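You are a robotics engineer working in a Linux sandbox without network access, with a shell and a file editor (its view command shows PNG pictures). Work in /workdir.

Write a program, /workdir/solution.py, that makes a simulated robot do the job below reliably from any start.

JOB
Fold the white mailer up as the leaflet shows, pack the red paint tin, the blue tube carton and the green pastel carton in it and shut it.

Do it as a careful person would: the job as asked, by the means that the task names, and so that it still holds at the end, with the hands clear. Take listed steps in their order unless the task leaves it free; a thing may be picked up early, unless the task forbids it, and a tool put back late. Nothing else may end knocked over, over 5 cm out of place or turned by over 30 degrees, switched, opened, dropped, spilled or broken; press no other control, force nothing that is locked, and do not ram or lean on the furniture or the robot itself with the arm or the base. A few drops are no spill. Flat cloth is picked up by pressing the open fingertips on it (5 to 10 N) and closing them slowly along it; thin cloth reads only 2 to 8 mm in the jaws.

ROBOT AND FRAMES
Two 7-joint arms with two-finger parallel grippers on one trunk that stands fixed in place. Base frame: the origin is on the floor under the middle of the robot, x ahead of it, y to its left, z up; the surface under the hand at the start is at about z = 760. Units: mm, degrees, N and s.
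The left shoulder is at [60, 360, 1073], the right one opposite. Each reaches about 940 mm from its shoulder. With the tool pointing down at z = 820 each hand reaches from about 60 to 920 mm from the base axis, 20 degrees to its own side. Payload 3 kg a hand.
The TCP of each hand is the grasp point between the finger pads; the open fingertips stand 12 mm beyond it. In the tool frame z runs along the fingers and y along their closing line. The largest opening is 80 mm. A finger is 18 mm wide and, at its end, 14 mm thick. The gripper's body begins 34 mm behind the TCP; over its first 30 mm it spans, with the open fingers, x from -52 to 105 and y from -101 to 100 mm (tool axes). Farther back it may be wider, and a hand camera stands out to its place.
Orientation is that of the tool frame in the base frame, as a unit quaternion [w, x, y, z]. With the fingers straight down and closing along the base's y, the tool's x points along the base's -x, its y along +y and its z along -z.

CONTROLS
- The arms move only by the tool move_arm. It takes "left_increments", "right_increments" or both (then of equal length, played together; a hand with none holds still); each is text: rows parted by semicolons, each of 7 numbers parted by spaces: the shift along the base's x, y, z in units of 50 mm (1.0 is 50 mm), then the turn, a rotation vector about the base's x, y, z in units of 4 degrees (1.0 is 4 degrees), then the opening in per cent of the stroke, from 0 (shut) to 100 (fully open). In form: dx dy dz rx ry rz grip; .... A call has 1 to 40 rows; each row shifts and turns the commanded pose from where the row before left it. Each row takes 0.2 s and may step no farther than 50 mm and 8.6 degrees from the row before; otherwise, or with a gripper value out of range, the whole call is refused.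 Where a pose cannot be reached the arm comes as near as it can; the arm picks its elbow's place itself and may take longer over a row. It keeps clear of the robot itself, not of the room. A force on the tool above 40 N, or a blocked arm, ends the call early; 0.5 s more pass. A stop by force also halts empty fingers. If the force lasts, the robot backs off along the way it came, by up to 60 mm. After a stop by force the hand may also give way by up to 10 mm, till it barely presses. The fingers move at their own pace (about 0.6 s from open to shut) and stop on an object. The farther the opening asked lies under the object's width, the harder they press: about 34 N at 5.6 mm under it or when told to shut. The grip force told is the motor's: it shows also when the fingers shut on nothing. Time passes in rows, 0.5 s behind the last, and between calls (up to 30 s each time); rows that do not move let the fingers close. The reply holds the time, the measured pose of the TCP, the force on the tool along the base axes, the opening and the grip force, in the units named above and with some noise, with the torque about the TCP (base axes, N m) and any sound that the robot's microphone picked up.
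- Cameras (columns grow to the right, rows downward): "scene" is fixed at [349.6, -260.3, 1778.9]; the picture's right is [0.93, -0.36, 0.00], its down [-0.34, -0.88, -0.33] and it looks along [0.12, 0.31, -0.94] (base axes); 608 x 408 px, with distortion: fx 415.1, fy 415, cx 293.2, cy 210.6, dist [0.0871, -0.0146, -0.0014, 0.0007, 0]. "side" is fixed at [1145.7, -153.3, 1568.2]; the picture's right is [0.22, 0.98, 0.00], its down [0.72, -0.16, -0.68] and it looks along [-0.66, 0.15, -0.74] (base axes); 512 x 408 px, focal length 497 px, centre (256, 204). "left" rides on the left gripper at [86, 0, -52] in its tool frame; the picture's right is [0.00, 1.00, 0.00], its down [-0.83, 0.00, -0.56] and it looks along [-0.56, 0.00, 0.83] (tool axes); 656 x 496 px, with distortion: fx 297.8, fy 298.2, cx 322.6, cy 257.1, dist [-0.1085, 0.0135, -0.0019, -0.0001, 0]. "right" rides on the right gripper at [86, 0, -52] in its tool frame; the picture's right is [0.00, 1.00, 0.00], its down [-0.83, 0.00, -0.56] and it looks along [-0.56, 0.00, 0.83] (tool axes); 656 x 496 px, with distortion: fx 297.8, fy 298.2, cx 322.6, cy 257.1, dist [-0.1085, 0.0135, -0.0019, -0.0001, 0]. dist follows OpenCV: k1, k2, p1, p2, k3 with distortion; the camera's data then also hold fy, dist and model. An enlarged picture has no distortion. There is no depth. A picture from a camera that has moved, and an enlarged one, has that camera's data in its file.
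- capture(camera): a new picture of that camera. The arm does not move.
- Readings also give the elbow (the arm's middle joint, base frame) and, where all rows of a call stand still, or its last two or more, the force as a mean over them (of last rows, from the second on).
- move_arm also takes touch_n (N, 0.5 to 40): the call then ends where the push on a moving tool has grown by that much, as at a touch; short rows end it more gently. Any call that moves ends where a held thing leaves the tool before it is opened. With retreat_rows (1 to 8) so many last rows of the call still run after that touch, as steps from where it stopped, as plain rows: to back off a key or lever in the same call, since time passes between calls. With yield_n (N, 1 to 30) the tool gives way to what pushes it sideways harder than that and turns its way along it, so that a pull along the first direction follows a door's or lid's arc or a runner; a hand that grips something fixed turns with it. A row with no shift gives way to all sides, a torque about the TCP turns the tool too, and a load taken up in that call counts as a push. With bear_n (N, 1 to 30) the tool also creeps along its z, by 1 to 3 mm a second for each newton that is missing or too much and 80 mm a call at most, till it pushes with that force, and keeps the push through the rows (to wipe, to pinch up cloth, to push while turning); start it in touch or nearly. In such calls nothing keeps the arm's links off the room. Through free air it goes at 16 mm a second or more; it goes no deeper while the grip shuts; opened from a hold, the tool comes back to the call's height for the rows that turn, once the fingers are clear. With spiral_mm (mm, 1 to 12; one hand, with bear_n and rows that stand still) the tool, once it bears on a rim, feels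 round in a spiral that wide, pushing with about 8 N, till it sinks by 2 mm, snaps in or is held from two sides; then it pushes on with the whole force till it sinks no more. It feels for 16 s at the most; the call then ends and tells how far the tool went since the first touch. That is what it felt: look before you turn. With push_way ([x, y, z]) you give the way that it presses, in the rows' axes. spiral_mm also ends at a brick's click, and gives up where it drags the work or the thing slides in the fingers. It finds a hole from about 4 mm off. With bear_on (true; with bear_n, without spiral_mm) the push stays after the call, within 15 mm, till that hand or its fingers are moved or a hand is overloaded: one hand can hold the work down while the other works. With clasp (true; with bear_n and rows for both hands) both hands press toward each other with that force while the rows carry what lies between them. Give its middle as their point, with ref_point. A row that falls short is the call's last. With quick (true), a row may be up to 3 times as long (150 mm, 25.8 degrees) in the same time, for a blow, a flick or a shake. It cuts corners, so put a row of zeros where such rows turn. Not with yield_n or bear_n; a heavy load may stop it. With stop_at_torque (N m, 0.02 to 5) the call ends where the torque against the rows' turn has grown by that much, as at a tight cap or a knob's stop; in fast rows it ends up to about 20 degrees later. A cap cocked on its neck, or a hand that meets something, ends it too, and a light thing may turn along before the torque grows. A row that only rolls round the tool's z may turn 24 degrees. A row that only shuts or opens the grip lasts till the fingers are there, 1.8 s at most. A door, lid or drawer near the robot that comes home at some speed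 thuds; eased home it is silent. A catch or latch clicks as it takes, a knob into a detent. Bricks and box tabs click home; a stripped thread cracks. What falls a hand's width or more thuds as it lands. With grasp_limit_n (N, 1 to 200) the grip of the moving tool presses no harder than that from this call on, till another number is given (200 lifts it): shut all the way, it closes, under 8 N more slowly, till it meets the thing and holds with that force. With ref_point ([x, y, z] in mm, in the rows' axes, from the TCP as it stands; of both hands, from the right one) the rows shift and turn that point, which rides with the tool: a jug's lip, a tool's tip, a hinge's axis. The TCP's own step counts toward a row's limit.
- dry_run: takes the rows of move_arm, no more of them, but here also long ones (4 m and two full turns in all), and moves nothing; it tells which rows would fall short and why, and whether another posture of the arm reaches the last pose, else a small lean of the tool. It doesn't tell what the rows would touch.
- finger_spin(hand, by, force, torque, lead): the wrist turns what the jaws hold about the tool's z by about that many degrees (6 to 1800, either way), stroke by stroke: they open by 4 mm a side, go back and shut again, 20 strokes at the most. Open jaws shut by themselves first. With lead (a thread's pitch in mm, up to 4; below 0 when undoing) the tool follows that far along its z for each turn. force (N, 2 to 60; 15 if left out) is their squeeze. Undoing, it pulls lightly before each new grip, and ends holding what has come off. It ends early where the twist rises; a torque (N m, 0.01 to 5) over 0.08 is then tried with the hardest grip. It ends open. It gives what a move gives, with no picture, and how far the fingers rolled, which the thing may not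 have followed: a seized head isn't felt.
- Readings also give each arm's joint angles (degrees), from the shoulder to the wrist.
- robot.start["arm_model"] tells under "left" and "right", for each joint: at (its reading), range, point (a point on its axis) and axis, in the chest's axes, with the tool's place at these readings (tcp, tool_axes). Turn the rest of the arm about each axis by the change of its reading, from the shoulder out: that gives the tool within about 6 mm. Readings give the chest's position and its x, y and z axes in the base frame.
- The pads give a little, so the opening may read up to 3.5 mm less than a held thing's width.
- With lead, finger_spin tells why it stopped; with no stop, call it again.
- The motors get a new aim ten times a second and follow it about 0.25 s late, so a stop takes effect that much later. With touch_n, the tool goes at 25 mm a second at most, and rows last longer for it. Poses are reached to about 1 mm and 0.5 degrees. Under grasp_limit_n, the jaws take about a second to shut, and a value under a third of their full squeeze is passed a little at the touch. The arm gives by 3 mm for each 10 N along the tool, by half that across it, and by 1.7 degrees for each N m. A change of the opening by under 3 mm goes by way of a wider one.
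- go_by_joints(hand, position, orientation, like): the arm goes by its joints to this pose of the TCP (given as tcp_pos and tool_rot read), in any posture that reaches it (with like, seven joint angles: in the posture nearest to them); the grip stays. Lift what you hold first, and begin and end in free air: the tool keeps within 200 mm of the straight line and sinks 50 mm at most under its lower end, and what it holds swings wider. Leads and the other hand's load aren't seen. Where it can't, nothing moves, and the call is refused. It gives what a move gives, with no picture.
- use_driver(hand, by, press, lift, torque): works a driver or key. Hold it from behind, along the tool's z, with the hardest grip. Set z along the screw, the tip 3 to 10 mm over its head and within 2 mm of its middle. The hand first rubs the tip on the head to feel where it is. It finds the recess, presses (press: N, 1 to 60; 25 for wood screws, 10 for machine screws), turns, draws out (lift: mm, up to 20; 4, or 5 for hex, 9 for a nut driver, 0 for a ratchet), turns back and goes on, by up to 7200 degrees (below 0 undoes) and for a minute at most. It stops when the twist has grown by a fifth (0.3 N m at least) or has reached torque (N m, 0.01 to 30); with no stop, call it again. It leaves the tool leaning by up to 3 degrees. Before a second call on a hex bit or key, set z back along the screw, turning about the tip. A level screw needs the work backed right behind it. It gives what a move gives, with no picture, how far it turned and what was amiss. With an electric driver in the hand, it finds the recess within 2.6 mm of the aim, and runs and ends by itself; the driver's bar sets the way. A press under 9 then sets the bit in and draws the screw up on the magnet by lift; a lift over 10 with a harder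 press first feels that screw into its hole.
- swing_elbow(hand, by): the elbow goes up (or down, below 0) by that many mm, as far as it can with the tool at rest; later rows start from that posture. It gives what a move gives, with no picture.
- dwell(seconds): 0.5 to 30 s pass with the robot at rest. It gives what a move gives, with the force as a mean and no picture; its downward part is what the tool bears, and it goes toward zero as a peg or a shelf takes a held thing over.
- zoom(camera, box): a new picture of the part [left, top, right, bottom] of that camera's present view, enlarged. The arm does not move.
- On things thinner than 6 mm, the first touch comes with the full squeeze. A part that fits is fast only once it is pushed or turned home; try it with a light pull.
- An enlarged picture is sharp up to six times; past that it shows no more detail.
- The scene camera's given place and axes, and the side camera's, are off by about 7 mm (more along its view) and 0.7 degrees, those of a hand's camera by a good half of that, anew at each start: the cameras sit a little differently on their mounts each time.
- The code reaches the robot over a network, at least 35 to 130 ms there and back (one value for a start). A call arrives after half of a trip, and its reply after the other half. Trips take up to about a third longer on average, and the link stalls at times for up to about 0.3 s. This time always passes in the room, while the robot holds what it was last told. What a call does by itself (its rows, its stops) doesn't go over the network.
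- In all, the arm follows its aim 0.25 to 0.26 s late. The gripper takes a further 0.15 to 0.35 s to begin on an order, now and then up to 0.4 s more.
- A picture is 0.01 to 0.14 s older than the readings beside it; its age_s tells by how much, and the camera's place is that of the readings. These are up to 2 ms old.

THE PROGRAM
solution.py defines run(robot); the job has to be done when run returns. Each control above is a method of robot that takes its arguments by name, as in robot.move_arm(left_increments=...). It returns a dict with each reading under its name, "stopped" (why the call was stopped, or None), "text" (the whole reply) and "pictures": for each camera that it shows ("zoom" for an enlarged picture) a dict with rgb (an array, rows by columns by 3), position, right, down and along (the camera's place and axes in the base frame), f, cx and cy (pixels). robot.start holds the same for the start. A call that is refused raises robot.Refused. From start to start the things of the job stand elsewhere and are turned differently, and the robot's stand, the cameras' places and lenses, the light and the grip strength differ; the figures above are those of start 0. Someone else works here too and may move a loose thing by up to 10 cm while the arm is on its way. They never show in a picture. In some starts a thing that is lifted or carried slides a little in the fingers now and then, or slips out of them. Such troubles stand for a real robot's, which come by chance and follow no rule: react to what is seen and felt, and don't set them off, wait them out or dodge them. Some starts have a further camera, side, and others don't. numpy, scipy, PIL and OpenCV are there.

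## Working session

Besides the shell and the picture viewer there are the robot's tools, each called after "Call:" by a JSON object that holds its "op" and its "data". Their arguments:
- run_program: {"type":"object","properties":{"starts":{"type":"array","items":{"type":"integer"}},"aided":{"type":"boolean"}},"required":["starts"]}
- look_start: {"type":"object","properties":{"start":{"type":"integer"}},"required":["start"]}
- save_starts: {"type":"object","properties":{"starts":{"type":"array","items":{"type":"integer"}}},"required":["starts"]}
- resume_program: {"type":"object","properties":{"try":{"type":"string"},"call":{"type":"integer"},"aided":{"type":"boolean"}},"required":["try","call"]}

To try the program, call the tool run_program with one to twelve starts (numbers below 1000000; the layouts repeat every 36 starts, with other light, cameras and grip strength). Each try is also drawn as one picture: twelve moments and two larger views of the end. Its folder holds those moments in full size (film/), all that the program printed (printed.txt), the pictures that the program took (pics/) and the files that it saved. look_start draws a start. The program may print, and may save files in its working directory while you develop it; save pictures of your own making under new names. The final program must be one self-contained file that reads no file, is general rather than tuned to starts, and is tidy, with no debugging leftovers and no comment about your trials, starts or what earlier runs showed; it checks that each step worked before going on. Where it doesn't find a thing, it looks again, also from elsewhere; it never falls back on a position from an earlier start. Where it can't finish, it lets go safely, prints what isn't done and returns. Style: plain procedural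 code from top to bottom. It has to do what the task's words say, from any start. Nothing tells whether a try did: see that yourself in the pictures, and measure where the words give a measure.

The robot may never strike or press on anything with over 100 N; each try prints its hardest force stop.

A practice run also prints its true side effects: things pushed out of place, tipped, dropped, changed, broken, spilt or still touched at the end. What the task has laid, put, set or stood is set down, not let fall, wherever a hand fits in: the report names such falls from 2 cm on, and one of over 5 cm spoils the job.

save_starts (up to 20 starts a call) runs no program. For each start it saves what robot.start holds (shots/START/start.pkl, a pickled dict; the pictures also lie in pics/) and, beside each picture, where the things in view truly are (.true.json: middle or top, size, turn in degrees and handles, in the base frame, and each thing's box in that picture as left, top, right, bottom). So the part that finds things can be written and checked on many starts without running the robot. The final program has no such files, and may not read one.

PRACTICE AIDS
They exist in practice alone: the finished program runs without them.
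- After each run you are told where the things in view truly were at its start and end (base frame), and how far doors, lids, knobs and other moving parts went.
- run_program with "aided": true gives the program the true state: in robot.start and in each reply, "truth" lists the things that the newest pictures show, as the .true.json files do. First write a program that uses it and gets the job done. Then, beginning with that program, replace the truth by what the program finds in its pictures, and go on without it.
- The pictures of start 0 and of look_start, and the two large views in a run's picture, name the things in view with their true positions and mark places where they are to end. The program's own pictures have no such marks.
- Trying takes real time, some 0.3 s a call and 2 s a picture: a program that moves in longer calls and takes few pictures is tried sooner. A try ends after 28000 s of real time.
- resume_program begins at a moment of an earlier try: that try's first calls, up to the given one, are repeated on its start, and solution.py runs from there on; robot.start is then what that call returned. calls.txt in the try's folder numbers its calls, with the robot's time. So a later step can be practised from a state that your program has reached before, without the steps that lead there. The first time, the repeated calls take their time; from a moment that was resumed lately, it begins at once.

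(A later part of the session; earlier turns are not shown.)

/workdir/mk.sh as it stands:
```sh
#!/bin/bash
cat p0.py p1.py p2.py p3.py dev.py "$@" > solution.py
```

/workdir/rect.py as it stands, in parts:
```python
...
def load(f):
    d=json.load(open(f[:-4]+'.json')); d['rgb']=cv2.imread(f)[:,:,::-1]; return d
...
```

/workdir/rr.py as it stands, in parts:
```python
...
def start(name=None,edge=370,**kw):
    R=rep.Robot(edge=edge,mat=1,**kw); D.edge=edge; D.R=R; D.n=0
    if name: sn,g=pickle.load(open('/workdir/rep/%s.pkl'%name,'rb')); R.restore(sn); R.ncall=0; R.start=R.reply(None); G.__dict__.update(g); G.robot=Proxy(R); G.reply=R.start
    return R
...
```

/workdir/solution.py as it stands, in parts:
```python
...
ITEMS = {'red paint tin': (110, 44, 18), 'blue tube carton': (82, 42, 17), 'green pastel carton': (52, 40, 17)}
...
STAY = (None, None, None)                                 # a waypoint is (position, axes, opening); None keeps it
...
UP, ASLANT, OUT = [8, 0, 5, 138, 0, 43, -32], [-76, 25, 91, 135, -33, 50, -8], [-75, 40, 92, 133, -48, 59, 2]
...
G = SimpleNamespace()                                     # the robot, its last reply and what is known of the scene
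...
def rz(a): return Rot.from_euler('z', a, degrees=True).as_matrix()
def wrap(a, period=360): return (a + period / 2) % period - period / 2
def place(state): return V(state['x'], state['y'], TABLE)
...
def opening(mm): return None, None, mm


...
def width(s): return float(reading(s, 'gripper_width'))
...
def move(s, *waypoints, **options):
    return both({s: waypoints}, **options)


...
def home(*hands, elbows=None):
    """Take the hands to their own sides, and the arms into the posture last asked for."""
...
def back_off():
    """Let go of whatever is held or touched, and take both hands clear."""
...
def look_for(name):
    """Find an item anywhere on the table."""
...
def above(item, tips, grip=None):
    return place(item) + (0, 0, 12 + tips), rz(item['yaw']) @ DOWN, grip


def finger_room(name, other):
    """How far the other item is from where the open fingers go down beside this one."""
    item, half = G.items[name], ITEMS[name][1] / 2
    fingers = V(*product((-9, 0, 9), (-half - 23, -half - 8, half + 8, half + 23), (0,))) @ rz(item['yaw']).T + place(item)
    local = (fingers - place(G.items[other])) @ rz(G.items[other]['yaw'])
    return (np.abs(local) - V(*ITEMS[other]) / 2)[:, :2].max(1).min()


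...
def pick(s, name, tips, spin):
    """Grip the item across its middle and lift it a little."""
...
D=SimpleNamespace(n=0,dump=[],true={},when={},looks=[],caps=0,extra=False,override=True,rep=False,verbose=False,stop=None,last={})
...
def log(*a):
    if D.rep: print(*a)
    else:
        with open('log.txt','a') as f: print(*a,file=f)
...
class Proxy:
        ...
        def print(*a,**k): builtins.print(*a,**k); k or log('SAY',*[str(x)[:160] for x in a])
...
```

```bash
cd /workdir; cat > s4.py <<'F'
D.override=False
_pa=pack_all
def pack_all():
    k=int(G.robot.start['left_tcp_pos'][0])%3
    pairs=[(a,b) for a,b in combinations(list(ITEMS),2) if G.items[a]['y']*G.items[b]['y']>0]
    if k==0 and pairs:
        a,b=pairs[0]; s=-1 if G.items[a]['y']>0 else 1; home(1,-1,elbows=ASLANT); log('SAY inject neighbours',a[:3],b[:3])
        try:
            pick(s,b,5,20); A=G.items[a]; side=rz(A['yaw'])[:,1]; side=side*np.sign(side@(place(G.items[b])-place(A)))
            p=place(A)+side*(ITEMS[a][1]/2+ITEMS[b][1]/2+19); spot=dict(G.items[b],x=p[0],y=p[1],yaw=wrap(A['yaw']-s*20,180)+s*20)
            move(s,above(spot,30),step=25,carrying=True); move(s,above(spot,5.5),step=5,touch_n=4,carrying=True)
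            move(s,opening(width(s)+5),STAY,STAY,above(spot,130)); G.items[b]=spot; log('SAY room',finger_room(A))
        except Mishap as t: log('SAY',t); back_off(); look_for(b)
    _pa()
_pf=push_free
def push_free(s,name): log('SAY push',name[:3]); _pf(s,name)
F
./mk.sh s4.py; python3 -c "import ast;ast.parse(open('solution.py').read())"; python3 - <<'F'
import pickle
print([(k,int(pickle.load(open('/workdir/shots/%d/start.pkl'%k,'rb'))['left_tcp_pos'][0])%3) for k in (9,11,14,17,18,19,20,21,23,24,25,29,30,32,34,2,4)])
F
```

```text
[(9, 2), (11, 0), (14, 0), (17, 1), (18, 0), (19, 2), (20, 0), (21, 2), (23, 1), (24, 1), (25, 1), (29, 2), (30, 2), (32, 1), (34, 0), (2, 2), (4, 0)]
```

Call:
{"op": "run_program", "data": {"starts": [9,11,14,17,18,19,20,21,23,24,4], "aided": true}}

```text
start 9: the program ran to its end; ended at 956 s after 501 calls; force stops 0; side effects: none; picture: runs/039_start9/film.png
truly, at the start (base frame, mm): white mailer middle [538.0, 44.0, 762.0], turned -95.0 degrees; red paint tin middle [552.0, 452.0, 769.0], turned -18.0 degrees; white mailer inside top [542.0, 44.0, 764.0], turned -95.0 degrees; blue tube carton middle [450.0, -335.0, 768.0], turned -105.0 degrees; green pastel carton middle [586.0, -369.0, 768.0], turned -138.0 degrees; white mailer left inner wall middle [555.0, 227.0, 762.0], turned to -0.0 degrees (shut 90.0, open 0.0); white mailer left wall top middle [552.0, 194.0, 762.0], turned to -0.0 degrees (shut 90.0, open 0.0); white mailer left outer wall middle [549.0, 162.0, 762.0], turned to -0.0 degrees (shut 90.0, open 0.0); white mailer left front ear middle [466.0, 160.0, 762.0], turned to -0.0 degrees (shut 90.0, open 0.0); white mailer left back ear middle [630.0, 145.0, 763.0], turned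 to 0.0 degrees (shut 90.0, open 0.0); watercolour set lid middle [834.0, -325.0, 779.0], turned to -0.0 degrees (shut 0.0, open 184.0); white mailer right inner wall middle [522.0, -138.0, 762.0], turned to -0.0 degrees (shut 90.0, open 0.0); empty half pan middle [795.0, -435.0, 767.0], turned -108.0 degrees; pocket watercolour set middle [835.0, -325.0, 768.0], turned -86.0 degrees; white mailer front wall middle [456.0, 52.0, 762.0], turned to 0.0 degrees (shut 90.0, open 0.0); white mailer right wall top middle [525.0, -106.0, 762.0], turned to -0.0 degrees (shut 90.0, open 0.0)
truly, at the end (base frame, mm): white mailer middle [605.0, 81.0, 761.0], turned -93.0 degrees; red paint tin middle [617.0, 82.0, 772.0], turned -92.0 degrees; white mailer inside top [609.0, 81.0, 763.0], turned -93.0 degrees; blue tube carton middle [617.0, 79.0, 789.0], turned -93.0 degrees; green pastel carton middle [618.0, 82.0, 806.0], turned -92.0 degrees; white mailer right wall top middle [601.0, -4.0, 821.0], turned to 87.9 degrees (shut 90.0, open 0.0); white mailer left wall top middle [609.0, 166.0, 821.0], turned to 87.9 degrees (shut 90.0, open 0.0); white mailer left front ear middle [578.0, 167.0, 790.0], turned to 89.5 degrees (shut 90.0, open 0.0); white mailer right front ear middle [571.0, -3.0, 790.0], turned to 89.5 degrees (shut 90.0, open 0.0); white mailer right outer wall middle [601.0, -8.0, 791.0], turned to 89.5 degrees (shut 90.0, open 0.0); white mailer left outer wall middle [609.0, 169.0, 791.0], turned to 89.5 degrees (shut 90.0, open 0.0); white mailer right inner wall middle [602.0, -1.0, 792.0], turned to 91.4 degrees (shut 90.0, open 0.0); white mailer left inner wall middle [609.0, 162.0, 792.0], turned to 91.4 degrees (shut 90.0, open 0.0); white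 mailer right lid wing middle [603.0, 6.0, 797.0], turned to 95.0 degrees (shut 90.0, open 0.0); white mailer left lid wing middle [609.0, 155.0, 797.0], turned to 96.3 degrees (shut 90.0, open 0.0); white mailer right back ear middle [631.0, -6.0, 789.0], turned to 89.5 degrees (shut 90.0, open 0.0)
truly, parts that move: white mailer left inner wall turns from 90 (shut) to 0 (open) degrees: -0 at the start, -0 to 109.1 on the way, 91.4 at the end; white mailer left wall top turns from 90 (shut) to 0 (open) degrees: -0 at the start, -0.6 to 99.1 on the way, 87.9 at the end; white mailer left outer wall turns from 90 (shut) to 0 (open) degrees: -0 at the start, -0.7 to 90.5 on the way, 89.5 at the end; white mailer left front ear turns from 90 (shut) to 0 (open) degrees: -0 at the start, -6.8 to 156.5 on the way, 89.5 at the end; white mailer left back ear turns from 90 (shut) to 0 (open) degrees: 0 at the start, -25.6 to 158.2 on the way, 89.5 at the end; watercolour set lid turns from 0 (shut) to 184 (open) degrees: -0 at the start, -0 to -0 on the way, -0 at the end; white mailer right inner wall turns from 90 (shut) to 0 (open) degrees: -0 at the start, -0 to 110.4 on the way, 91.4 at the end; white mailer front wall turns from 90 (shut) to 0 (open) degrees: 0 at the start, 0 to 138.1 on the way, 89.1 at the end
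Packing the red paint tin: what the hand held slipped out
The mailer is folded, packed and shut.

start 11: the program ran to its end; ended at 1155 s after 600 calls; force stops 0; side effects: none; picture: runs/039_start11/film.png
truly, at the start (base frame, mm): white mailer middle [564.0, -32.0, 763.0], turned -100.0 degrees; red paint tin middle [497.0, 306.0, 769.0], turned -39.0 degrees; white mailer inside top [568.0, -33.0, 765.0], turned -100.0 degrees; blue tube carton middle [565.0, -315.0, 768.0], turned 154.0 degrees; green pastel carton middle [619.0, -230.0, 768.0], turned -17.0 degrees; white mailer left front ear middle [503.0, 90.0, 763.0], turned to -0.0 degrees (shut 90.0, open 0.0); white mailer left wall top middle [591.0, 117.0, 763.0], turned to -0.0 degrees (shut 90.0, open 0.0); white mailer left outer wall middle [585.0, 84.0, 763.0], turned to -0.0 degrees (shut 90.0, open 0.0); white mailer left inner wall middle [597.0, 148.0, 763.0], turned to -0.0 degrees (shut 90.0, open 0.0); white mailer right inner wall middle [531.0, -212.0, 763.0], turned to -0.0 degrees (shut 90.0, open 0.0); white mailer right wall top middle [537.0, -180.0, 763.0], turned to -0.0 degrees (shut 90.0, open 0.0); white mailer front wall middle [482.0, -17.0, 763.0], turned to -0.0 degrees (shut 90.0, open 0.0); white mailer right outer wall middle [543.0, -148.0, 763.0], turned to -0.0 degrees (shut 90.0, open 0.0); white mailer left back ear middle [664.0, 60.0, 764.0], turned to 0.0 degrees (shut 90.0, open 0.0); white mailer right back ear middle [625.0, -154.0, 764.0], turned to -0.0 degrees (shut 90.0, open 0.0); white mailer right front ear middle [464.0, -124.0, 763.0], turned to -0.0 degrees (shut 90.0, open 0.0)
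truly, at the end (base frame, mm): white mailer middle [604.0, 81.0, 763.0], turned -89.0 degrees; red paint tin middle [614.0, 81.0, 773.0], turned -90.0 degrees; white mailer inside top [608.0, 81.0, 764.0], turned -89.0 degrees; blue tube carton middle [614.0, 78.0, 791.0], turned -89.0 degrees; green pastel carton middle [591.0, -166.0, 768.0], turned 83.0 degrees; white mailer left wall top middle [602.0, 166.0, 822.0], turned to 88.3 degrees (shut 90.0, open 0.0); white mailer right wall top middle [604.0, -4.0, 822.0], turned to 88.6 degrees (shut 90.0, open 0.0); white mailer left front ear middle [573.0, 166.0, 790.0], turned to 89.5 degrees (shut 90.0, open 0.0); white mailer right front ear middle [575.0, -4.0, 790.0], turned to 89.5 degrees (shut 90.0, open 0.0); white mailer left outer wall middle [603.0, 170.0, 792.0], turned to 89.5 degrees (shut 90.0, open 0.0); white mailer right outer wall middle [605.0, -8.0, 792.0], turned to 89.5 degrees (shut 90.0, open 0.0); white mailer left lid wing middle [688.0, 157.0, 871.0], turned to 94.7 degrees (shut 90.0, open 0.0); white mailer left inner wall middle [603.0, 162.0, 793.0], turned to 91.0 degrees (shut 90.0, open 0.0); white mailer right inner wall middle [605.0, 0.0, 793.0], turned to 90.7 degrees (shut 90.0, open 0.0); white mailer right lid wing middle [689.0, 7.0, 871.0], turned to 94.8 degrees (shut 90.0, open 0.0); white mailer left back ear middle [634.0, 166.0, 791.0], turned to 89.5 degrees (shut 90.0, open 0.0)
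truly, parts that move: white mailer left front ear turns from 90 (shut) to 0 (open) degrees: -0 at the start, -9.1 to 156.1 on the way, 89.5 at the end; white mailer left wall top turns from 90 (shut) to 0 (open) degrees: -0 at the start, -0.6 to 99.1 on the way, 88.3 at the end; white mailer left outer wall turns from 90 (shut) to 0 (open) degrees: -0 at the start, -1.7 to 90.4 on the way, 89.5 at the end; white mailer left inner wall turns from 90 (shut) to 0 (open) degrees: -0 at the start, -0 to 103.4 on the way, 91 at the end; white mailer right inner wall turns from 90 (shut) to 0 (open) degrees: -0 at the start, -0 to 109.2 on the way, 90.7 at the end; white mailer right wall top turns from 90 (shut) to 0 (open) degrees: -0 at the start, -0.2 to 98.9 on the way, 88.6 at the end; white mailer front wall turns from 90 (shut) to 0 (open) degrees: -0 at the start, -0 to 139.2 on the way, 90.4 at the end; white mailer right outer wall turns from 90 (shut) to 0 (open) degrees: -0 at the start, -1.7 to 90.5 on the way, 89.5 at the end
Packing the green pastel carton: what the hand held slipped out
Stopped: the green pastel carton cannot be picked up. Not done: pack it, shut it.

start 14: the program ran to its end; ended at 964 s after 502 calls; force stops 1, the hardest at 40 N; side effects: none; picture: runs/039_start14/film.png
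truly, at the start (base frame, mm): white mailer middle [507.0, -26.0, 762.0], turned -88.0 degrees; red paint tin middle [473.0, 322.0, 769.0], turned 17.0 degrees; white mailer inside top [511.0, -26.0, 764.0], turned -88.0 degrees; blue tube carton middle [634.0, -224.0, 770.0], turned 128.0 degrees; green pastel carton middle [533.0, -346.0, 768.0], turned 22.0 degrees; white mailer left inner wall middle [502.0, 157.0, 762.0], turned to -0.0 degrees (shut 90.0, open 0.0); white mailer left wall top middle [503.0, 124.0, 762.0], turned to -0.0 degrees (shut 90.0, open 0.0); white mailer left back ear middle [586.0, 85.0, 763.0], turned to 0.0 degrees (shut 90.0, open 0.0); white mailer left outer wall middle [504.0, 91.0, 762.0], turned to -0.0 degrees (shut 90.0, open 0.0); white mailer left lid wing middle [670.0, 77.0, 764.0], turned to 0.0 degrees (shut 90.0, open 0.0); white mailer right inner wall middle [513.0, -210.0, 762.0], turned to -0.0 degrees (shut 90.0, open 0.0); white mailer right wall top middle [512.0, -177.0, 762.0], turned to -0.0 degrees (shut 90.0, open 0.0); white mailer left front ear middle [422.0, 80.0, 762.0], turned to -0.0 degrees (shut 90.0, open 0.0); white mailer right outer wall middle [511.0, -144.0, 762.0], turned to -0.0 degrees (shut 90.0, open 0.0); white mailer right front ear middle [429.0, -137.0, 762.0], turned to -0.0 degrees (shut 90.0, open 0.0); white mailer right back ear middle [593.0, -133.0, 763.0], turned to -0.0 degrees (shut 90.0, open 0.0)
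truly, at the end (base frame, mm): white mailer middle [604.0, 76.0, 763.0], turned -93.0 degrees; red paint tin middle [616.0, 78.0, 773.0], turned -95.0 degrees; white mailer inside top [608.0, 76.0, 764.0], turned -93.0 degrees; blue tube carton middle [616.0, 76.0, 791.0], turned -93.0 degrees; green pastel carton middle [615.0, 76.0, 808.0], turned 88.0 degrees; white mailer right wall top middle [599.0, -9.0, 822.0], turned to 87.9 degrees (shut 90.0, open 0.0); white mailer left wall top middle [607.0, 161.0, 822.0], turned to 88.6 degrees (shut 90.0, open 0.0); white mailer right front ear middle [569.0, -7.0, 790.0], turned to 89.5 degrees (shut 90.0, open 0.0); white mailer right outer wall middle [599.0, -12.0, 792.0], turned to 89.5 degrees (shut 90.0, open 0.0); white mailer left front ear middle [577.0, 163.0, 791.0], turned to 89.6 degrees (shut 90.0, open 0.0); white mailer right inner wall middle [599.0, -5.0, 793.0], turned to 91.4 degrees (shut 90.0, open 0.0); white mailer right lid wing middle [600.0, 2.0, 798.0], turned to 95.8 degrees (shut 90.0, open 0.0); white mailer left outer wall middle [608.0, 165.0, 792.0], turned to 89.5 degrees (shut 90.0, open 0.0); white mailer right back ear middle [629.0, -10.0, 791.0], turned to 89.5 degrees (shut 90.0, open 0.0); white mailer left inner wall middle [607.0, 158.0, 793.0], turned to 90.7 degrees (shut 90.0, open 0.0); white mailer left lid wing middle [608.0, 151.0, 798.0], turned to 95.5 degrees (shut 90.0, open 0.0)
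truly, parts that move: white mailer left inner wall turns from 90 (shut) to 0 (open) degrees: -0 at the start, -0 to 109.4 on the way, 90.7 at the end; white mailer left wall top turns from 90 (shut) to 0 (open) degrees: -0 at the start, -0.6 to 98.6 on the way, 88.6 at the end; white mailer left back ear turns from 90 (shut) to 0 (open) degrees: 0 at the start, -28 to 157.4 on the way, 89.5 at the end; white mailer left outer wall turns from 90 (shut) to 0 (open) degrees: -0 at the start, -0.6 to 90.5 on the way, 89.5 at the end; white mailer left lid wing turns from 90 (shut) to 0 (open) degrees: 0 at the start, 0 to 165.2 on the way, 95.5 at the end; white mailer right inner wall turns from 90 (shut) to 0 (open) degrees: -0 at the start, -0 to 109.6 on the way, 91.4 at the end; white mailer right wall top turns from 90 (shut) to 0 (open) degrees: -0 at the start, -0.1 to 98.5 on the way, 87.9 at the end; white mailer left front ear turns from 90 (shut) to 0 (open) degrees: -0 at the start, -10.3 to 158.8 on the way, 89.6 at the end
The mailer is folded, packed and shut.

start 17: the program ran to its end; ended at 961 s after 491 calls; force stops 0; side effects: none; picture: runs/039_start17/film.png
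truly, at the start (base frame, mm): white mailer middle [586.0, 66.0, 762.0], turned -69.0 degrees; red paint tin middle [675.0, 445.0, 769.0], turned -125.0 degrees; white mailer inside top [590.0, 68.0, 764.0], turned -69.0 degrees; blue tube carton middle [582.0, -346.0, 768.0], turned 173.0 degrees; green pastel carton middle [623.0, -214.0, 768.0], turned -133.0 degrees; white mailer left back ear middle [624.0, 197.0, 763.0], turned to 0.0 degrees (shut 90.0, open 0.0); white mailer left wall top middle [532.0, 207.0, 762.0], turned to 0.0 degrees (shut 90.0, open 0.0); white mailer left inner wall middle [520.0, 237.0, 762.0], turned to 0.0 degrees (shut 90.0, open 0.0); white mailer left outer wall middle [544.0, 176.0, 762.0], turned to 0.0 degrees (shut 90.0, open 0.0); white mailer left lid wing middle [706.0, 218.0, 763.0], turned to -0.0 degrees (shut 90.0, open 0.0); white mailer back wall middle [664.0, 96.0, 763.0], turned to 0.1 degrees (shut 90.0, open 0.0); white mailer left front ear middle [471.0, 138.0, 762.0], turned to 0.0 degrees (shut 90.0, open 0.0); white mailer lid middle [741.0, 126.0, 763.0], turned to -0.0 degrees (shut 90.0, open 0.0); white mailer tuck flap middle [814.0, 154.0, 764.0], turned to -0.0 degrees (shut 90.0, open 0.0); white mailer front wall middle [509.0, 36.0, 762.0], turned to 0.0 degrees (shut 90.0, open 0.0); white mailer right inner wall middle [652.0, -105.0, 763.0], turned to -0.0 degrees (shut 90.0, open 0.0)
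truly, at the end (base frame, mm): white mailer middle [594.0, 77.0, 762.0], turned -91.0 degrees; red paint tin middle [607.0, 79.0, 772.0], turned 90.0 degrees; white mailer inside top [598.0, 77.0, 763.0], turned -91.0 degrees; blue tube carton middle [606.0, 75.0, 789.0], turned -91.0 degrees; green pastel carton middle [607.0, 73.0, 806.0], turned -90.0 degrees; white mailer right wall top middle [593.0, -8.0, 821.0], turned to 88.4 degrees (shut 90.0, open 0.0); white mailer left wall top middle [596.0, 162.0, 820.0], turned to 95.0 degrees (shut 90.0, open 0.0); white mailer right front ear middle [563.0, -8.0, 790.0], turned to 89.5 degrees (shut 90.0, open 0.0); white mailer right outer wall middle [593.0, -12.0, 791.0], turned to 89.5 degrees (shut 90.0, open 0.0); white mailer left front ear middle [565.0, 162.0, 790.0], turned to 89.5 degrees (shut 90.0, open 0.0); white mailer right inner wall middle [593.0, -5.0, 792.0], turned to 90.9 degrees (shut 90.0, open 0.0); white mailer left outer wall middle [596.0, 165.0, 791.0], turned to 89.6 degrees (shut 90.0, open 0.0); white mailer right lid wing middle [594.0, 2.0, 797.0], turned to 96.5 degrees (shut 90.0, open 0.0); white mailer left inner wall middle [596.0, 159.0, 791.0], turned to 85.3 degrees (shut 90.0, open 0.0); white mailer left lid wing middle [596.0, 151.0, 797.0], turned to 97.6 degrees (shut 90.0, open 0.0); white mailer right back ear middle [623.0, -9.0, 789.0], turned to 89.5 degrees (shut 90.0, open 0.0)
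truly, parts that move: white mailer left back ear turns from 90 (shut) to 0 (open) degrees: 0 at the start, -30.9 to 163.4 on the way, 89.5 at the end; white mailer left wall top turns from 90 (shut) to 0 (open) degrees: 0 at the start, -0.6 to 98.9 on the way, 95 at the end; white mailer left inner wall turns from 90 (shut) to 0 (open) degrees: 0 at the start, 0 to 106.5 on the way, 85.3 at the end; white mailer left outer wall turns from 90 (shut) to 0 (open) degrees: 0 at the start, -0.8 to 90.5 on the way, 89.6 at the end; white mailer left lid wing turns from 90 (shut) to 0 (open) degrees: -0 at the start, -0 to 164.3 on the way, 97.6 at the end; white mailer back wall turns from 90 (shut) to 0 (open) degrees: 0.1 at the start, 0.1 to 148.9 on the way, 91.3 at the end; white mailer left front ear turns from 90 (shut) to 0 (open) degrees: 0 at the start, -7.9 to 157.6 on the way, 89.5 at the end; white mailer lid turns from 90 (shut) to 0 (open) degrees: -0 at the start, -76.8 to 91.2 on the way, 91.2 at the end
The mailer is folded, packed and shut.

start 18: the program ran to its end; ended at 1049 s after 544 calls; force stops 0; side effects: none; picture: runs/039_start18/film.png
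truly, at the start (base frame, mm): white mailer middle [596.0, -25.0, 763.0], turned -41.0 degrees; red paint tin middle [504.0, 390.0, 769.0], turned 167.0 degrees; white mailer inside top [598.0, -22.0, 764.0], turned -41.0 degrees; blue tube carton middle [527.0, -216.0, 768.0], turned 25.0 degrees; green pastel carton middle [650.0, -241.0, 768.0], turned 162.0 degrees; white mailer left lid wing middle [632.0, 165.0, 763.0], turned to -0.0 degrees (shut 90.0, open 0.0); white mailer right front ear middle [623.0, -158.0, 763.0], turned to -0.0 degrees (shut 90.0, open 0.0); white mailer left back ear middle [569.0, 109.0, 762.0], turned to 0.0 degrees (shut 90.0, open 0.0); white mailer tuck flap middle [757.0, 158.0, 764.0], turned to -0.0 degrees (shut 90.0, open 0.0); white mailer lid middle [705.0, 99.0, 763.0], turned to -0.0 degrees (shut 90.0, open 0.0); white mailer front wall middle [541.0, -87.0, 762.0], turned to 0.0 degrees (shut 90.0, open 0.0); white mailer back wall middle [651.0, 38.0, 763.0], turned to -0.0 degrees (shut 90.0, open 0.0); white mailer right outer wall middle [684.0, -103.0, 763.0], turned to 0.0 degrees (shut 90.0, open 0.0); white mailer right wall top middle [709.0, -125.0, 764.0], turned to -0.0 degrees (shut 90.0, open 0.0); white mailer left wall top middle [483.0, 75.0, 762.0], turned to 0.0 degrees (shut 90.0, open 0.0); white mailer left outer wall middle [507.0, 53.0, 762.0], turned to 0.1 degrees (shut 90.0, open 0.0)
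truly, at the end (base frame, mm): white mailer middle [594.0, 77.0, 762.0], turned -100.0 degrees; red paint tin middle [607.0, 77.0, 772.0], turned 81.0 degrees; white mailer inside top [598.0, 77.0, 763.0], turned -100.0 degrees; blue tube carton middle [606.0, 73.0, 789.0], turned 80.0 degrees; green pastel carton middle [606.0, 72.0, 806.0], turned -100.0 degrees; white mailer right wall top middle [580.0, -7.0, 821.0], turned to 88.0 degrees (shut 90.0, open 0.0); white mailer left wall top middle [608.0, 161.0, 820.0], turned to 95.0 degrees (shut 90.0, open 0.0); white mailer right outer wall middle [579.0, -10.0, 791.0], turned to 89.5 degrees (shut 90.0, open 0.0); white mailer left front ear middle [578.0, 166.0, 790.0], turned to 89.5 degrees (shut 90.0, open 0.0); white mailer right front ear middle [550.0, -2.0, 790.0], turned to 89.5 degrees (shut 90.0, open 0.0); white mailer right inner wall middle [580.0, -3.0, 792.0], turned to 91.3 degrees (shut 90.0, open 0.0); white mailer right lid wing middle [582.0, 4.0, 797.0], turned to 96.1 degrees (shut 90.0, open 0.0); white mailer right back ear middle [609.0, -12.0, 789.0], turned to 89.5 degrees (shut 90.0, open 0.0); white mailer left outer wall middle [609.0, 165.0, 791.0], turned to 89.6 degrees (shut 90.0, open 0.0); white mailer left inner wall middle [608.0, 158.0, 791.0], turned to 85.1 degrees (shut 90.0, open 0.0); white mailer left lid wing middle [607.0, 151.0, 797.0], turned to 94.6 degrees (shut 90.0, open 0.0)
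truly, parts that move: white mailer left lid wing turns from 90 (shut) to 0 (open) degrees: -0 at the start, -0.8 to 163.5 on the way, 94.6 at the end; white mailer right front ear turns from 90 (shut) to 0 (open) degrees: -0 at the start, -9.1 to 154.1 on the way, 89.5 at the end; white mailer left back ear turns from 90 (shut) to 0 (open) degrees: 0 at the start, -33.2 to 159.2 on the way, 89.5 at the end; white mailer tuck flap turns from 90 (shut) to 0 (open) degrees: -0 at the start, -0 to 122.2 on the way, 88.4 at the end; white mailer lid turns from 90 (shut) to 0 (open) degrees: -0 at the start, -77.4 to 91.2 on the way, 91.2 at the end; white mailer front wall turns from 90 (shut) to 0 (open) degrees: 0 at the start, 0 to 139.2 on the way, 89.1 at the end; white mailer back wall turns from 90 (shut) to 0 (open) degrees: -0 at the start, -0 to 149.5 on the way, 91.3 at the end; white mailer right outer wall turns from 90 (shut) to 0 (open) degrees: 0 at the start, -1.8 to 90.5 on the way, 89.5 at the end
The mailer is folded, packed and shut.

start 19: the program ran to its end; ended at 939 s after 480 calls; force stops 0; side effects: none; picture: runs/039_start19/film.png
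truly, at the start (base frame, mm): white mailer middle [593.0, 100.0, 762.0], turned -58.0 degrees; red paint tin middle [622.0, 535.0, 769.0], turned -32.0 degrees; white mailer inside top [597.0, 102.0, 764.0], turned -58.0 degrees; blue tube carton middle [623.0, -167.0, 768.0], turned 85.0 degrees; green pastel carton middle [550.0, -206.0, 768.0], turned 152.0 degrees; white mailer left back ear middle [606.0, 236.0, 762.0], turned to 0.0 degrees (shut 90.0, open 0.0); white mailer left lid wing middle [682.0, 271.0, 763.0], turned to -0.0 degrees (shut 90.0, open 0.0); white mailer left wall top middle [514.0, 228.0, 762.0], turned to 0.0 degrees (shut 90.0, open 0.0); white mailer left inner wall middle [497.0, 256.0, 762.0], turned to 0.0 degrees (shut 90.0, open 0.0); white mailer left outer wall middle [531.0, 200.0, 762.0], turned to 0.0 degrees (shut 90.0, open 0.0); white mailer right front ear middle [581.0, -36.0, 762.0], turned to -0.0 degrees (shut 90.0, open 0.0); white mailer back wall middle [664.0, 144.0, 763.0], turned to 0.0 degrees (shut 90.0, open 0.0); white mailer lid middle [734.0, 187.0, 763.0], turned to -0.0 degrees (shut 90.0, open 0.0); white mailer front wall middle [523.0, 56.0, 762.0], turned to 0.0 degrees (shut 90.0, open 0.0); white mailer left front ear middle [466.0, 149.0, 761.0], turned to 0.0 degrees (shut 90.0, open 0.0); white mailer right wall top middle [673.0, -28.0, 763.0], turned to -0.0 degrees (shut 90.0, open 0.0)
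truly, at the end (base frame, mm): white mailer middle [587.0, 79.0, 761.0], turned -90.0 degrees; red paint tin middle [597.0, 80.0, 772.0], turned -90.0 degrees; white mailer inside top [591.0, 79.0, 763.0], turned -90.0 degrees; blue tube carton middle [599.0, 83.0, 789.0], turned 90.0 degrees; green pastel carton middle [599.0, 81.0, 806.0], turned -90.0 degrees; white mailer right wall top middle [587.0, -6.0, 821.0], turned to 88.3 degrees (shut 90.0, open 0.0); white mailer left wall top middle [587.0, 164.0, 821.0], turned to 88.9 degrees (shut 90.0, open 0.0); white mailer right front ear middle [557.0, -6.0, 790.0], turned to 89.5 degrees (shut 90.0, open 0.0); white mailer right outer wall middle [587.0, -10.0, 791.0], turned to 89.5 degrees (shut 90.0, open 0.0); white mailer left front ear middle [557.0, 164.0, 790.0], turned to 89.5 degrees (shut 90.0, open 0.0); white mailer left outer wall middle [587.0, 168.0, 791.0], turned to 89.5 degrees (shut 90.0, open 0.0); white mailer right inner wall middle [587.0, -2.0, 792.0], turned to 91.0 degrees (shut 90.0, open 0.0); white mailer right lid wing middle [588.0, 4.0, 797.0], turned to 96.5 degrees (shut 90.0, open 0.0); white mailer left inner wall middle [587.0, 160.0, 792.0], turned to 90.4 degrees (shut 90.0, open 0.0); white mailer left lid wing middle [588.0, 154.0, 797.0], turned to 96.3 degrees (shut 90.0, open 0.0); white mailer right back ear middle [617.0, -6.0, 789.0], turned to 89.5 degrees (shut 90.0, open 0.0)
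truly, parts that move: white mailer left back ear turns from 90 (shut) to 0 (open) degrees: 0 at the start, -39.7 to 160.3 on the way, 89.5 at the end; white mailer left lid wing turns from 90 (shut) to 0 (open) degrees: -0 at the start, -0 to 161.8 on the way, 96.3 at the end; white mailer left wall top turns from 90 (shut) to 0 (open) degrees: 0 at the start, -0.6 to 99.2 on the way, 88.9 at the end; white mailer left inner wall turns from 90 (shut) to 0 (open) degrees: 0 at the start, 0 to 109.8 on the way, 90.4 at the end; white mailer left outer wall turns from 90 (shut) to 0 (open) degrees: 0 at the start, -0.9 to 90.5 on the way, 89.5 at the end; white mailer right front ear turns from 90 (shut) to 0 (open) degrees: -0 at the start, -7.3 to 156.4 on the way, 89.5 at the end; white mailer back wall turns from 90 (shut) to 0 (open) degrees: 0 at the start, 0 to 151 on the way, 91.3 at the end; white mailer lid turns from 90 (shut) to 0 (open) degrees: -0 at the start, -76.3 to 91.2 on the way, 91.2 at the end
The mailer is folded, packed and shut.

start 20: the program ran to its end; ended at 1004 s after 528 calls; force stops 0; side effects: none; picture: runs/039_start20/film.png
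truly, at the start (base frame, mm): white mailer middle [563.0, 165.0, 763.0], turned -43.0 degrees; red paint tin middle [510.0, 418.0, 769.0], turned -147.0 degrees; white mailer inside top [566.0, 168.0, 764.0], turned -43.0 degrees; blue tube carton middle [455.0, -312.0, 768.0], turned 124.0 degrees; green pastel carton middle [549.0, -266.0, 768.0], turned -46.0 degrees; white mailer left back ear middle [539.0, 299.0, 763.0], turned to 0.0 degrees (shut 90.0, open 0.0); white mailer left lid wing middle [604.0, 354.0, 763.0], turned to -0.0 degrees (shut 90.0, open 0.0); white mailer left wall top middle [452.0, 268.0, 762.0], turned to 0.0 degrees (shut 90.0, open 0.0); white mailer left inner wall middle [429.0, 290.0, 762.0], turned to 0.0 degrees (shut 90.0, open 0.0); white mailer left outer wall middle [476.0, 245.0, 762.0], turned to 0.1 degrees (shut 90.0, open 0.0); white mailer back wall middle [620.0, 226.0, 763.0], turned to -0.0 degrees (shut 90.0, open 0.0); white mailer lid middle [676.0, 286.0, 764.0], turned to -0.0 degrees (shut 90.0, open 0.0); white mailer right front ear middle [586.0, 31.0, 763.0], turned to -0.0 degrees (shut 90.0, open 0.0); white mailer right inner wall middle [697.0, 40.0, 764.0], turned to -0.0 degrees (shut 90.0, open 0.0); white mailer tuck flap middle [729.0, 343.0, 764.0], turned to -0.0 degrees (shut 90.0, open 0.0); white mailer right wall top middle [673.0, 62.0, 764.0], turned to -0.0 degrees (shut 90.0, open 0.0)
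truly, at the end (base frame, mm): white mailer middle [597.0, 83.0, 761.0], turned -89.0 degrees; red paint tin middle [609.0, 85.0, 772.0], turned 91.0 degrees; white mailer inside top [601.0, 83.0, 763.0], turned -89.0 degrees; blue tube carton middle [609.0, 83.0, 789.0], turned -89.0 degrees; green pastel carton middle [609.0, 84.0, 806.0], turned 91.0 degrees; white mailer left wall top middle [595.0, 168.0, 821.0], turned to 88.2 degrees (shut 90.0, open 0.0); white mailer right wall top middle [598.0, -2.0, 821.0], turned to 88.1 degrees (shut 90.0, open 0.0); white mailer left front ear middle [564.0, 167.0, 790.0], turned to 89.5 degrees (shut 90.0, open 0.0); white mailer left outer wall middle [595.0, 171.0, 791.0], turned to 89.5 degrees (shut 90.0, open 0.0); white mailer right front ear middle [567.0, -3.0, 790.0], turned to 89.5 degrees (shut 90.0, open 0.0); white mailer left inner wall middle [595.0, 164.0, 792.0], turned to 91.1 degrees (shut 90.0, open 0.0); white mailer right outer wall middle [598.0, -6.0, 791.0], turned to 89.5 degrees (shut 90.0, open 0.0); white mailer left lid wing middle [596.0, 158.0, 797.0], turned to 93.9 degrees (shut 90.0, open 0.0); white mailer right inner wall middle [598.0, 1.0, 792.0], turned to 91.2 degrees (shut 90.0, open 0.0); white mailer right lid wing middle [599.0, 8.0, 797.0], turned to 96.5 degrees (shut 90.0, open 0.0); white mailer left back ear middle [625.0, 168.0, 789.0], turned to 89.5 degrees (shut 90.0, open 0.0)
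truly, parts that move: white mailer left back ear turns from 90 (shut) to 0 (open) degrees: 0 at the start, -42.1 to 156.4 on the way, 89.5 at the end; white mailer left lid wing turns from 90 (shut) to 0 (open) degrees: -0 at the start, -0 to 163.3 on the way, 93.9 at the end; white mailer left wall top turns from 90 (shut) to 0 (open) degrees: 0 at the start, -0.6 to 99.2 on the way, 88.2 at the end; white mailer left inner wall turns from 90 (shut) to 0 (open) degrees: 0 at the start, 0 to 109.5 on the way, 91.1 at the end; white mailer left outer wall turns from 90 (shut) to 0 (open) degrees: 0.1 at the start, -0.7 to 90.4 on the way, 89.5 at the end; white mailer back wall turns from 90 (shut) to 0 (open) degrees: -0 at the start, -0 to 151.2 on the way, 91.3 at the end; white mailer lid turns from 90 (shut) to 0 (open) degrees: -0 at the start, -76.8 to 91.2 on the way, 91.2 at the end; white mailer right front ear turns from 90 (shut) to 0 (open) degrees: -0 at the start, -9.6 to 159.3 on the way, 89.5 at the end
The mailer is folded, packed and shut.

start 21: the program ran to its end; ended at 961 s after 478 calls; force stops 0; side effects: none; picture: runs/039_start21/film.png
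truly, at the start (base frame, mm): white mailer middle [630.0, 137.0, 762.0], turned -82.0 degrees; red paint tin middle [561.0, 492.0, 769.0], turned 27.0 degrees; white mailer inside top [634.0, 138.0, 764.0], turned -82.0 degrees; blue tube carton middle [582.0, -132.0, 768.0], turned -21.0 degrees; green pastel carton middle [696.0, -219.0, 768.0], turned 56.0 degrees; white mailer left front ear middle [534.0, 234.0, 762.0], turned to -0.0 degrees (shut 90.0, open 0.0); white mailer right inner wall middle [655.0, -44.0, 762.0], turned to -0.0 degrees (shut 90.0, open 0.0); white mailer left wall top middle [609.0, 287.0, 762.0], turned to -0.0 degrees (shut 90.0, open 0.0); white mailer left outer wall middle [614.0, 254.0, 762.0], turned to -0.1 degrees (shut 90.0, open 0.0); white mailer left inner wall middle [605.0, 319.0, 762.0], turned to -0.0 degrees (shut 90.0, open 0.0); white mailer right wall top middle [650.0, -12.0, 762.0], turned to -0.0 degrees (shut 90.0, open 0.0); white mailer front wall middle [547.0, 126.0, 762.0], turned to 0.0 degrees (shut 90.0, open 0.0); white mailer right front ear middle [563.0, 19.0, 762.0], turned to -0.0 degrees (shut 90.0, open 0.0); white mailer right outer wall middle [646.0, 21.0, 763.0], turned to -0.1 degrees (shut 90.0, open 0.0); white mailer left back ear middle [696.0, 256.0, 763.0], turned to 0.0 degrees (shut 90.0, open 0.0); white mailer right back ear middle [726.0, 41.0, 763.0], turned to -0.0 degrees (shut 90.0, open 0.0)
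truly, at the end (base frame, mm): white mailer middle [600.0, 80.0, 761.0], turned -90.0 degrees; red paint tin middle [613.0, 79.0, 772.0], turned 90.0 degrees; white mailer inside top [604.0, 80.0, 763.0], turned -90.0 degrees; blue tube carton middle [611.0, 78.0, 789.0], turned 90.0 degrees; green pastel carton middle [610.0, 79.0, 806.0], turned 90.0 degrees; white mailer left wall top middle [600.0, 166.0, 820.0], turned to 93.2 degrees (shut 90.0, open 0.0); white mailer right wall top middle [600.0, -5.0, 821.0], turned to 87.7 degrees (shut 90.0, open 0.0); white mailer left front ear middle [570.0, 165.0, 790.0], turned to 89.8 degrees (shut 90.0, open 0.0); white mailer right front ear middle [569.0, -5.0, 790.0], turned to 89.5 degrees (shut 90.0, open 0.0); white mailer left outer wall middle [600.0, 169.0, 791.0], turned to 89.6 degrees (shut 90.0, open 0.0); white mailer right outer wall middle [600.0, -8.0, 791.0], turned to 89.5 degrees (shut 90.0, open 0.0); white mailer right inner wall middle [600.0, -1.0, 792.0], turned to 91.6 degrees (shut 90.0, open 0.0); white mailer left inner wall middle [600.0, 162.0, 791.0], turned to 86.1 degrees (shut 90.0, open 0.0); white mailer left lid wing middle [601.0, 155.0, 797.0], turned to 95.3 degrees (shut 90.0, open 0.0); white mailer right lid wing middle [600.0, 6.0, 797.0], turned to 96.5 degrees (shut 90.0, open 0.0); white mailer left back ear middle [630.0, 165.0, 789.0], turned to 89.9 degrees (shut 90.0, open 0.0)
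truly, parts that move: white mailer left front ear turns from 90 (shut) to 0 (open) degrees: -0 at the start, -6.8 to 160 on the way, 89.8 at the end; white mailer right inner wall turns from 90 (shut) to 0 (open) degrees: -0 at the start, -0 to 110.1 on the way, 91.6 at the end; white mailer left wall top turns from 90 (shut) to 0 (open) degrees: -0 at the start, -0.6 to 98.9 on the way, 93.2 at the end; white mailer left outer wall turns from 90 (shut) to 0 (open) degrees: -0.1 at the start, -0.8 to 90.5 on the way, 89.6 at the end; white mailer left inner wall turns from 90 (shut) to 0 (open) degrees: -0 at the start, -0 to 108.1 on the way, 86.1 at the end; white mailer right wall top turns from 90 (shut) to 0 (open) degrees: -0 at the start, -0.1 to 98.8 on the way, 87.7 at the end; white mailer front wall turns from 90 (shut) to 0 (open) degrees: 0 at the start, 0 to 138.1 on the way, 89.1 at the end; white mailer right front ear turns from 90 (shut) to 0 (open) degrees: -0 at the start, -6.8 to 159.8 on the way, 89.5 at the end
The mailer is folded, packed and shut.

start 23: the program ran to its end; ended at 980 s after 488 calls; force stops 0; side effects: none; picture: runs/039_start23/film.png
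truly, at the start (base frame, mm): white mailer middle [611.0, 88.0, 762.0], turned -71.0 degrees; red paint tin middle [678.0, 423.0, 769.0], turned -80.0 degrees; white mailer inside top [614.0, 90.0, 764.0], turned -71.0 degrees; blue tube carton middle [623.0, -274.0, 768.0], turned 114.0 degrees; green pastel carton middle [545.0, -121.0, 768.0], turned -53.0 degrees; white mailer left inner wall middle [550.0, 261.0, 762.0], turned to -0.0 degrees (shut 90.0, open 0.0); white mailer left wall top middle [561.0, 231.0, 762.0], turned to -0.0 degrees (shut 90.0, open 0.0); white mailer left outer wall middle [571.0, 200.0, 762.0], turned to -0.0 degrees (shut 90.0, open 0.0); white mailer left front ear middle [497.0, 164.0, 762.0], turned to 0.0 degrees (shut 90.0, open 0.0); white mailer left back ear middle [652.0, 218.0, 763.0], turned to 0.0 degrees (shut 90.0, open 0.0); white mailer left lid wing middle [735.0, 236.0, 763.0], turned to 0.0 degrees (shut 90.0, open 0.0); white mailer front wall middle [532.0, 61.0, 762.0], turned to 0.0 degrees (shut 90.0, open 0.0); white mailer back wall middle [689.0, 116.0, 763.0], turned to 0.0 degrees (shut 90.0, open 0.0); white mailer right inner wall middle [671.0, -84.0, 763.0], turned to -0.0 degrees (shut 90.0, open 0.0); white mailer right wall top middle [660.0, -54.0, 763.0], turned to -0.0 degrees (shut 90.0, open 0.0); white mailer right front ear middle [569.0, -41.0, 762.0], turned to -0.0 degrees (shut 90.0, open 0.0)
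truly, at the end (base frame, mm): white mailer middle [584.0, 79.0, 761.0], turned -92.0 degrees; red paint tin middle [593.0, 78.0, 772.0], turned -93.0 degrees; white mailer inside top [588.0, 79.0, 763.0], turned -92.0 degrees; blue tube carton middle [593.0, 79.0, 789.0], turned -93.0 degrees; green pastel carton middle [593.0, 79.0, 806.0], turned 87.0 degrees; white mailer right wall top middle [581.0, -6.0, 821.0], turned to 88.2 degrees (shut 90.0, open 0.0); white mailer left wall top middle [587.0, 164.0, 821.0], turned to 90.3 degrees (shut 90.0, open 0.0); white mailer right outer wall middle [581.0, -9.0, 791.0], turned to 89.5 degrees (shut 90.0, open 0.0); white mailer right front ear middle [551.0, -5.0, 790.0], turned to 89.5 degrees (shut 90.0, open 0.0); white mailer left front ear middle [557.0, 165.0, 790.0], turned to 89.7 degrees (shut 90.0, open 0.0); white mailer left outer wall middle [587.0, 168.0, 791.0], turned to 89.5 degrees (shut 90.0, open 0.0); white mailer right inner wall middle [581.0, -2.0, 792.0], turned to 91.1 degrees (shut 90.0, open 0.0); white mailer right lid wing middle [582.0, 5.0, 797.0], turned to 96.6 degrees (shut 90.0, open 0.0); white mailer left inner wall middle [587.0, 160.0, 791.0], turned to 89.0 degrees (shut 90.0, open 0.0); white mailer left lid wing middle [588.0, 154.0, 797.0], turned to 96.5 degrees (shut 90.0, open 0.0); white mailer right back ear middle [611.0, -7.0, 789.0], turned to 89.5 degrees (shut 90.0, open 0.0)
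truly, parts that move: white mailer left inner wall turns from 90 (shut) to 0 (open) degrees: -0 at the start, -0 to 109.6 on the way, 89 at the end; white mailer left wall top turns from 90 (shut) to 0 (open) degrees: -0 at the start, -0.7 to 98.7 on the way, 90.3 at the end; white mailer left outer wall turns from 90 (shut) to 0 (open) degrees: -0 at the start, -0.4 to 90.5 on the way, 89.5 at the end; white mailer left front ear turns from 90 (shut) to 0 (open) degrees: 0 at the start, -7.5 to 160.3 on the way, 89.7 at the end; white mailer left back ear turns from 90 (shut) to 0 (open) degrees: 0 at the start, -27.8 to 158.3 on the way, 89.7 at the end; white mailer left lid wing turns from 90 (shut) to 0 (open) degrees: 0 at the start, 0 to 163.4 on the way, 96.5 at the end; white mailer front wall turns from 90 (shut) to 0 (open) degrees: 0 at the start, 0 to 138.5 on the way, 89 at the end; white mailer back wall turns from 90 (shut) to 0 (open) degrees: 0 at the start, 0 to 148.2 on the way, 91.3 at the end
The mailer is folded, packed and shut.

start 24: the program ran to its end; ended at 967 s after 486 calls; force stops 0; side effects: none; picture: runs/039_start24/film.png
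truly, at the start (base frame, mm): white mailer middle [577.0, -24.0, 762.0], turned -82.0 degrees; red paint tin middle [482.0, 250.0, 769.0], turned 87.0 degrees; white mailer inside top [581.0, -23.0, 764.0], turned -82.0 degrees; blue tube carton middle [464.0, -334.0, 768.0], turned 76.0 degrees; green pastel carton middle [643.0, -328.0, 768.0], turned 87.0 degrees; white mailer left inner wall middle [552.0, 157.0, 762.0], turned to -0.0 degrees (shut 90.0, open 0.0); white mailer left wall top middle [556.0, 125.0, 762.0], turned to -0.0 degrees (shut 90.0, open 0.0); white mailer left outer wall middle [561.0, 93.0, 762.0], turned to -0.0 degrees (shut 90.0, open 0.0); white mailer left back ear middle [643.0, 95.0, 763.0], turned to 0.0 degrees (shut 90.0, open 0.0); white mailer left lid wing middle [728.0, 97.0, 764.0], turned to 0.0 degrees (shut 90.0, open 0.0); white mailer left front ear middle [481.0, 72.0, 762.0], turned to 0.0 degrees (shut 90.0, open 0.0); white mailer back wall middle [660.0, -12.0, 763.0], turned to 0.0 degrees (shut 90.0, open 0.0); white mailer right inner wall middle [603.0, -205.0, 763.0], turned to -0.0 degrees (shut 90.0, open 0.0); white mailer lid middle [741.0, -1.0, 764.0], turned to -0.0 degrees (shut 90.0, open 0.0); white mailer right wall top middle [598.0, -173.0, 763.0], turned to -0.0 degrees (shut 90.0, open 0.0); white mailer front wall middle [495.0, -36.0, 762.0], turned to 0.0 degrees (shut 90.0, open 0.0)
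truly, at the end (base frame, mm): white mailer middle [591.0, 79.0, 761.0], turned -93.0 degrees; red paint tin middle [600.0, 79.0, 772.0], turned 87.0 degrees; white mailer inside top [595.0, 79.0, 763.0], turned -93.0 degrees; blue tube carton middle [602.0, 80.0, 789.0], turned 87.0 degrees; green pastel carton middle [601.0, 79.0, 806.0], turned 86.0 degrees; white mailer right wall top middle [586.0, -6.0, 821.0], turned to 88.1 degrees (shut 90.0, open 0.0); white mailer left wall top middle [595.0, 164.0, 821.0], turned to 88.5 degrees (shut 90.0, open 0.0); white mailer right outer wall middle [586.0, -9.0, 791.0], turned to 89.5 degrees (shut 90.0, open 0.0); white mailer left front ear middle [564.0, 166.0, 790.0], turned to 89.5 degrees (shut 90.0, open 0.0); white mailer right front ear middle [556.0, -4.0, 790.0], turned to 89.5 degrees (shut 90.0, open 0.0); white mailer left outer wall middle [595.0, 167.0, 791.0], turned to 89.5 degrees (shut 90.0, open 0.0); white mailer right inner wall middle [587.0, -2.0, 792.0], turned to 91.2 degrees (shut 90.0, open 0.0); white mailer right lid wing middle [588.0, 4.0, 797.0], turned to 95.5 degrees (shut 90.0, open 0.0); white mailer left inner wall middle [595.0, 160.0, 792.0], turned to 90.8 degrees (shut 90.0, open 0.0); white mailer left lid wing middle [595.0, 154.0, 797.0], turned to 93.6 degrees (shut 90.0, open 0.0); white mailer right back ear middle [616.0, -8.0, 789.0], turned to 89.5 degrees (shut 90.0, open 0.0)
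truly, parts that move: white mailer left inner wall turns from 90 (shut) to 0 (open) degrees: -0 at the start, -0 to 106.5 on the way, 90.8 at the end; white mailer left wall top turns from 90 (shut) to 0 (open) degrees: -0 at the start, -0.6 to 99.3 on the way, 88.5 at the end; white mailer left outer wall turns from 90 (shut) to 0 (open) degrees: -0 at the start, -0.8 to 90.5 on the way, 89.5 at the end; white mailer left back ear turns from 90 (shut) to 0 (open) degrees: 0 at the start, -40.5 to 158.8 on the way, 89.5 at the end; white mailer left lid wing turns from 90 (shut) to 0 (open) degrees: 0 at the start, 0 to 162.6 on the way, 93.6 at the end; white mailer left front ear turns from 90 (shut) to 0 (open) degrees: 0 at the start, -6.8 to 156.9 on the way, 89.5 at the end; white mailer back wall turns from 90 (shut) to 0 (open) degrees: 0 at the start, 0 to 150.8 on the way, 91.3 at the end; white mailer right inner wall turns from 90 (shut) to 0 (open) degrees: -0 at the start, -0 to 109.1 on the way, 91.2 at the end
The mailer is folded, packed and shut.

start 4: the program ran to its end; ended at 1049 s after 540 calls; force stops 0; side effects: none; picture: runs/039_start4/film.png
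truly, at the start (base frame, mm): white mailer middle [563.0, 79.0, 762.0], turned -106.0 degrees; red paint tin middle [505.0, 469.0, 769.0], turned -141.0 degrees; white mailer inside top [567.0, 77.0, 764.0], turned -106.0 degrees; blue tube carton middle [467.0, -309.0, 768.0], turned 108.0 degrees; green pastel carton middle [588.0, -251.0, 768.0], turned 73.0 degrees; white mailer right inner wall middle [512.0, -97.0, 762.0], turned to -0.0 degrees (shut 90.0, open 0.0); white mailer right wall top middle [521.0, -66.0, 762.0], turned to -0.0 degrees (shut 90.0, open 0.0); white mailer right outer wall middle [530.0, -35.0, 762.0], turned to -0.0 degrees (shut 90.0, open 0.0); white mailer right back ear middle [612.0, -48.0, 763.0], turned to -0.0 degrees (shut 90.0, open 0.0); white mailer right lid wing middle [695.0, -62.0, 763.0], turned to 0.0 degrees (shut 90.0, open 0.0); white mailer right front ear middle [454.0, -3.0, 762.0], turned to 0.0 degrees (shut 90.0, open 0.0); white mailer left inner wall middle [613.0, 255.0, 763.0], turned to -0.0 degrees (shut 90.0, open 0.0); white mailer left wall top middle [604.0, 224.0, 763.0], turned to -0.0 degrees (shut 90.0, open 0.0); white mailer left outer wall middle [595.0, 192.0, 763.0], turned to -0.0 degrees (shut 90.0, open 0.0); white mailer left front ear middle [514.0, 206.0, 762.0], turned to -0.0 degrees (shut 90.0, open 0.0); white mailer left back ear middle [672.0, 160.0, 763.0], turned to 0.0 degrees (shut 90.0, open 0.0)
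truly, at the end (base frame, mm): white mailer middle [596.0, 77.0, 761.0], turned -92.0 degrees; red paint tin middle [607.0, 78.0, 772.0], turned 88.0 degrees; white mailer inside top [600.0, 77.0, 763.0], turned -92.0 degrees; blue tube carton middle [608.0, 77.0, 789.0], turned 87.0 degrees; white mailer right wall top middle [592.0, -8.0, 821.0], turned to 88.0 degrees (shut 90.0, open 0.0); white mailer left wall top middle [599.0, 163.0, 821.0], turned to 87.9 degrees (shut 90.0, open 0.0); white mailer right front ear middle [562.0, -6.0, 790.0], turned to 89.5 degrees (shut 90.0, open 0.0); white mailer right outer wall middle [592.0, -11.0, 791.0], turned to 89.5 degrees (shut 90.0, open 0.0); white mailer left front ear middle [568.0, 164.0, 790.0], turned to 89.6 degrees (shut 90.0, open 0.0); white mailer left outer wall middle [599.0, 166.0, 791.0], turned to 89.5 degrees (shut 90.0, open 0.0); white mailer right inner wall middle [592.0, -4.0, 792.0], turned to 91.3 degrees (shut 90.0, open 0.0); white mailer right lid wing middle [593.0, 3.0, 797.0], turned to 96.6 degrees (shut 90.0, open 0.0); white mailer left inner wall middle [599.0, 159.0, 792.0], turned to 91.4 degrees (shut 90.0, open 0.0); white mailer left lid wing middle [599.0, 152.0, 797.0], turned to 96.6 degrees (shut 90.0, open 0.0); white mailer right back ear middle [622.0, -9.0, 789.0], turned to 89.5 degrees (shut 90.0, open 0.0); white mailer left back ear middle [628.0, 161.0, 789.0], turned to 89.5 degrees (shut 90.0, open 0.0)
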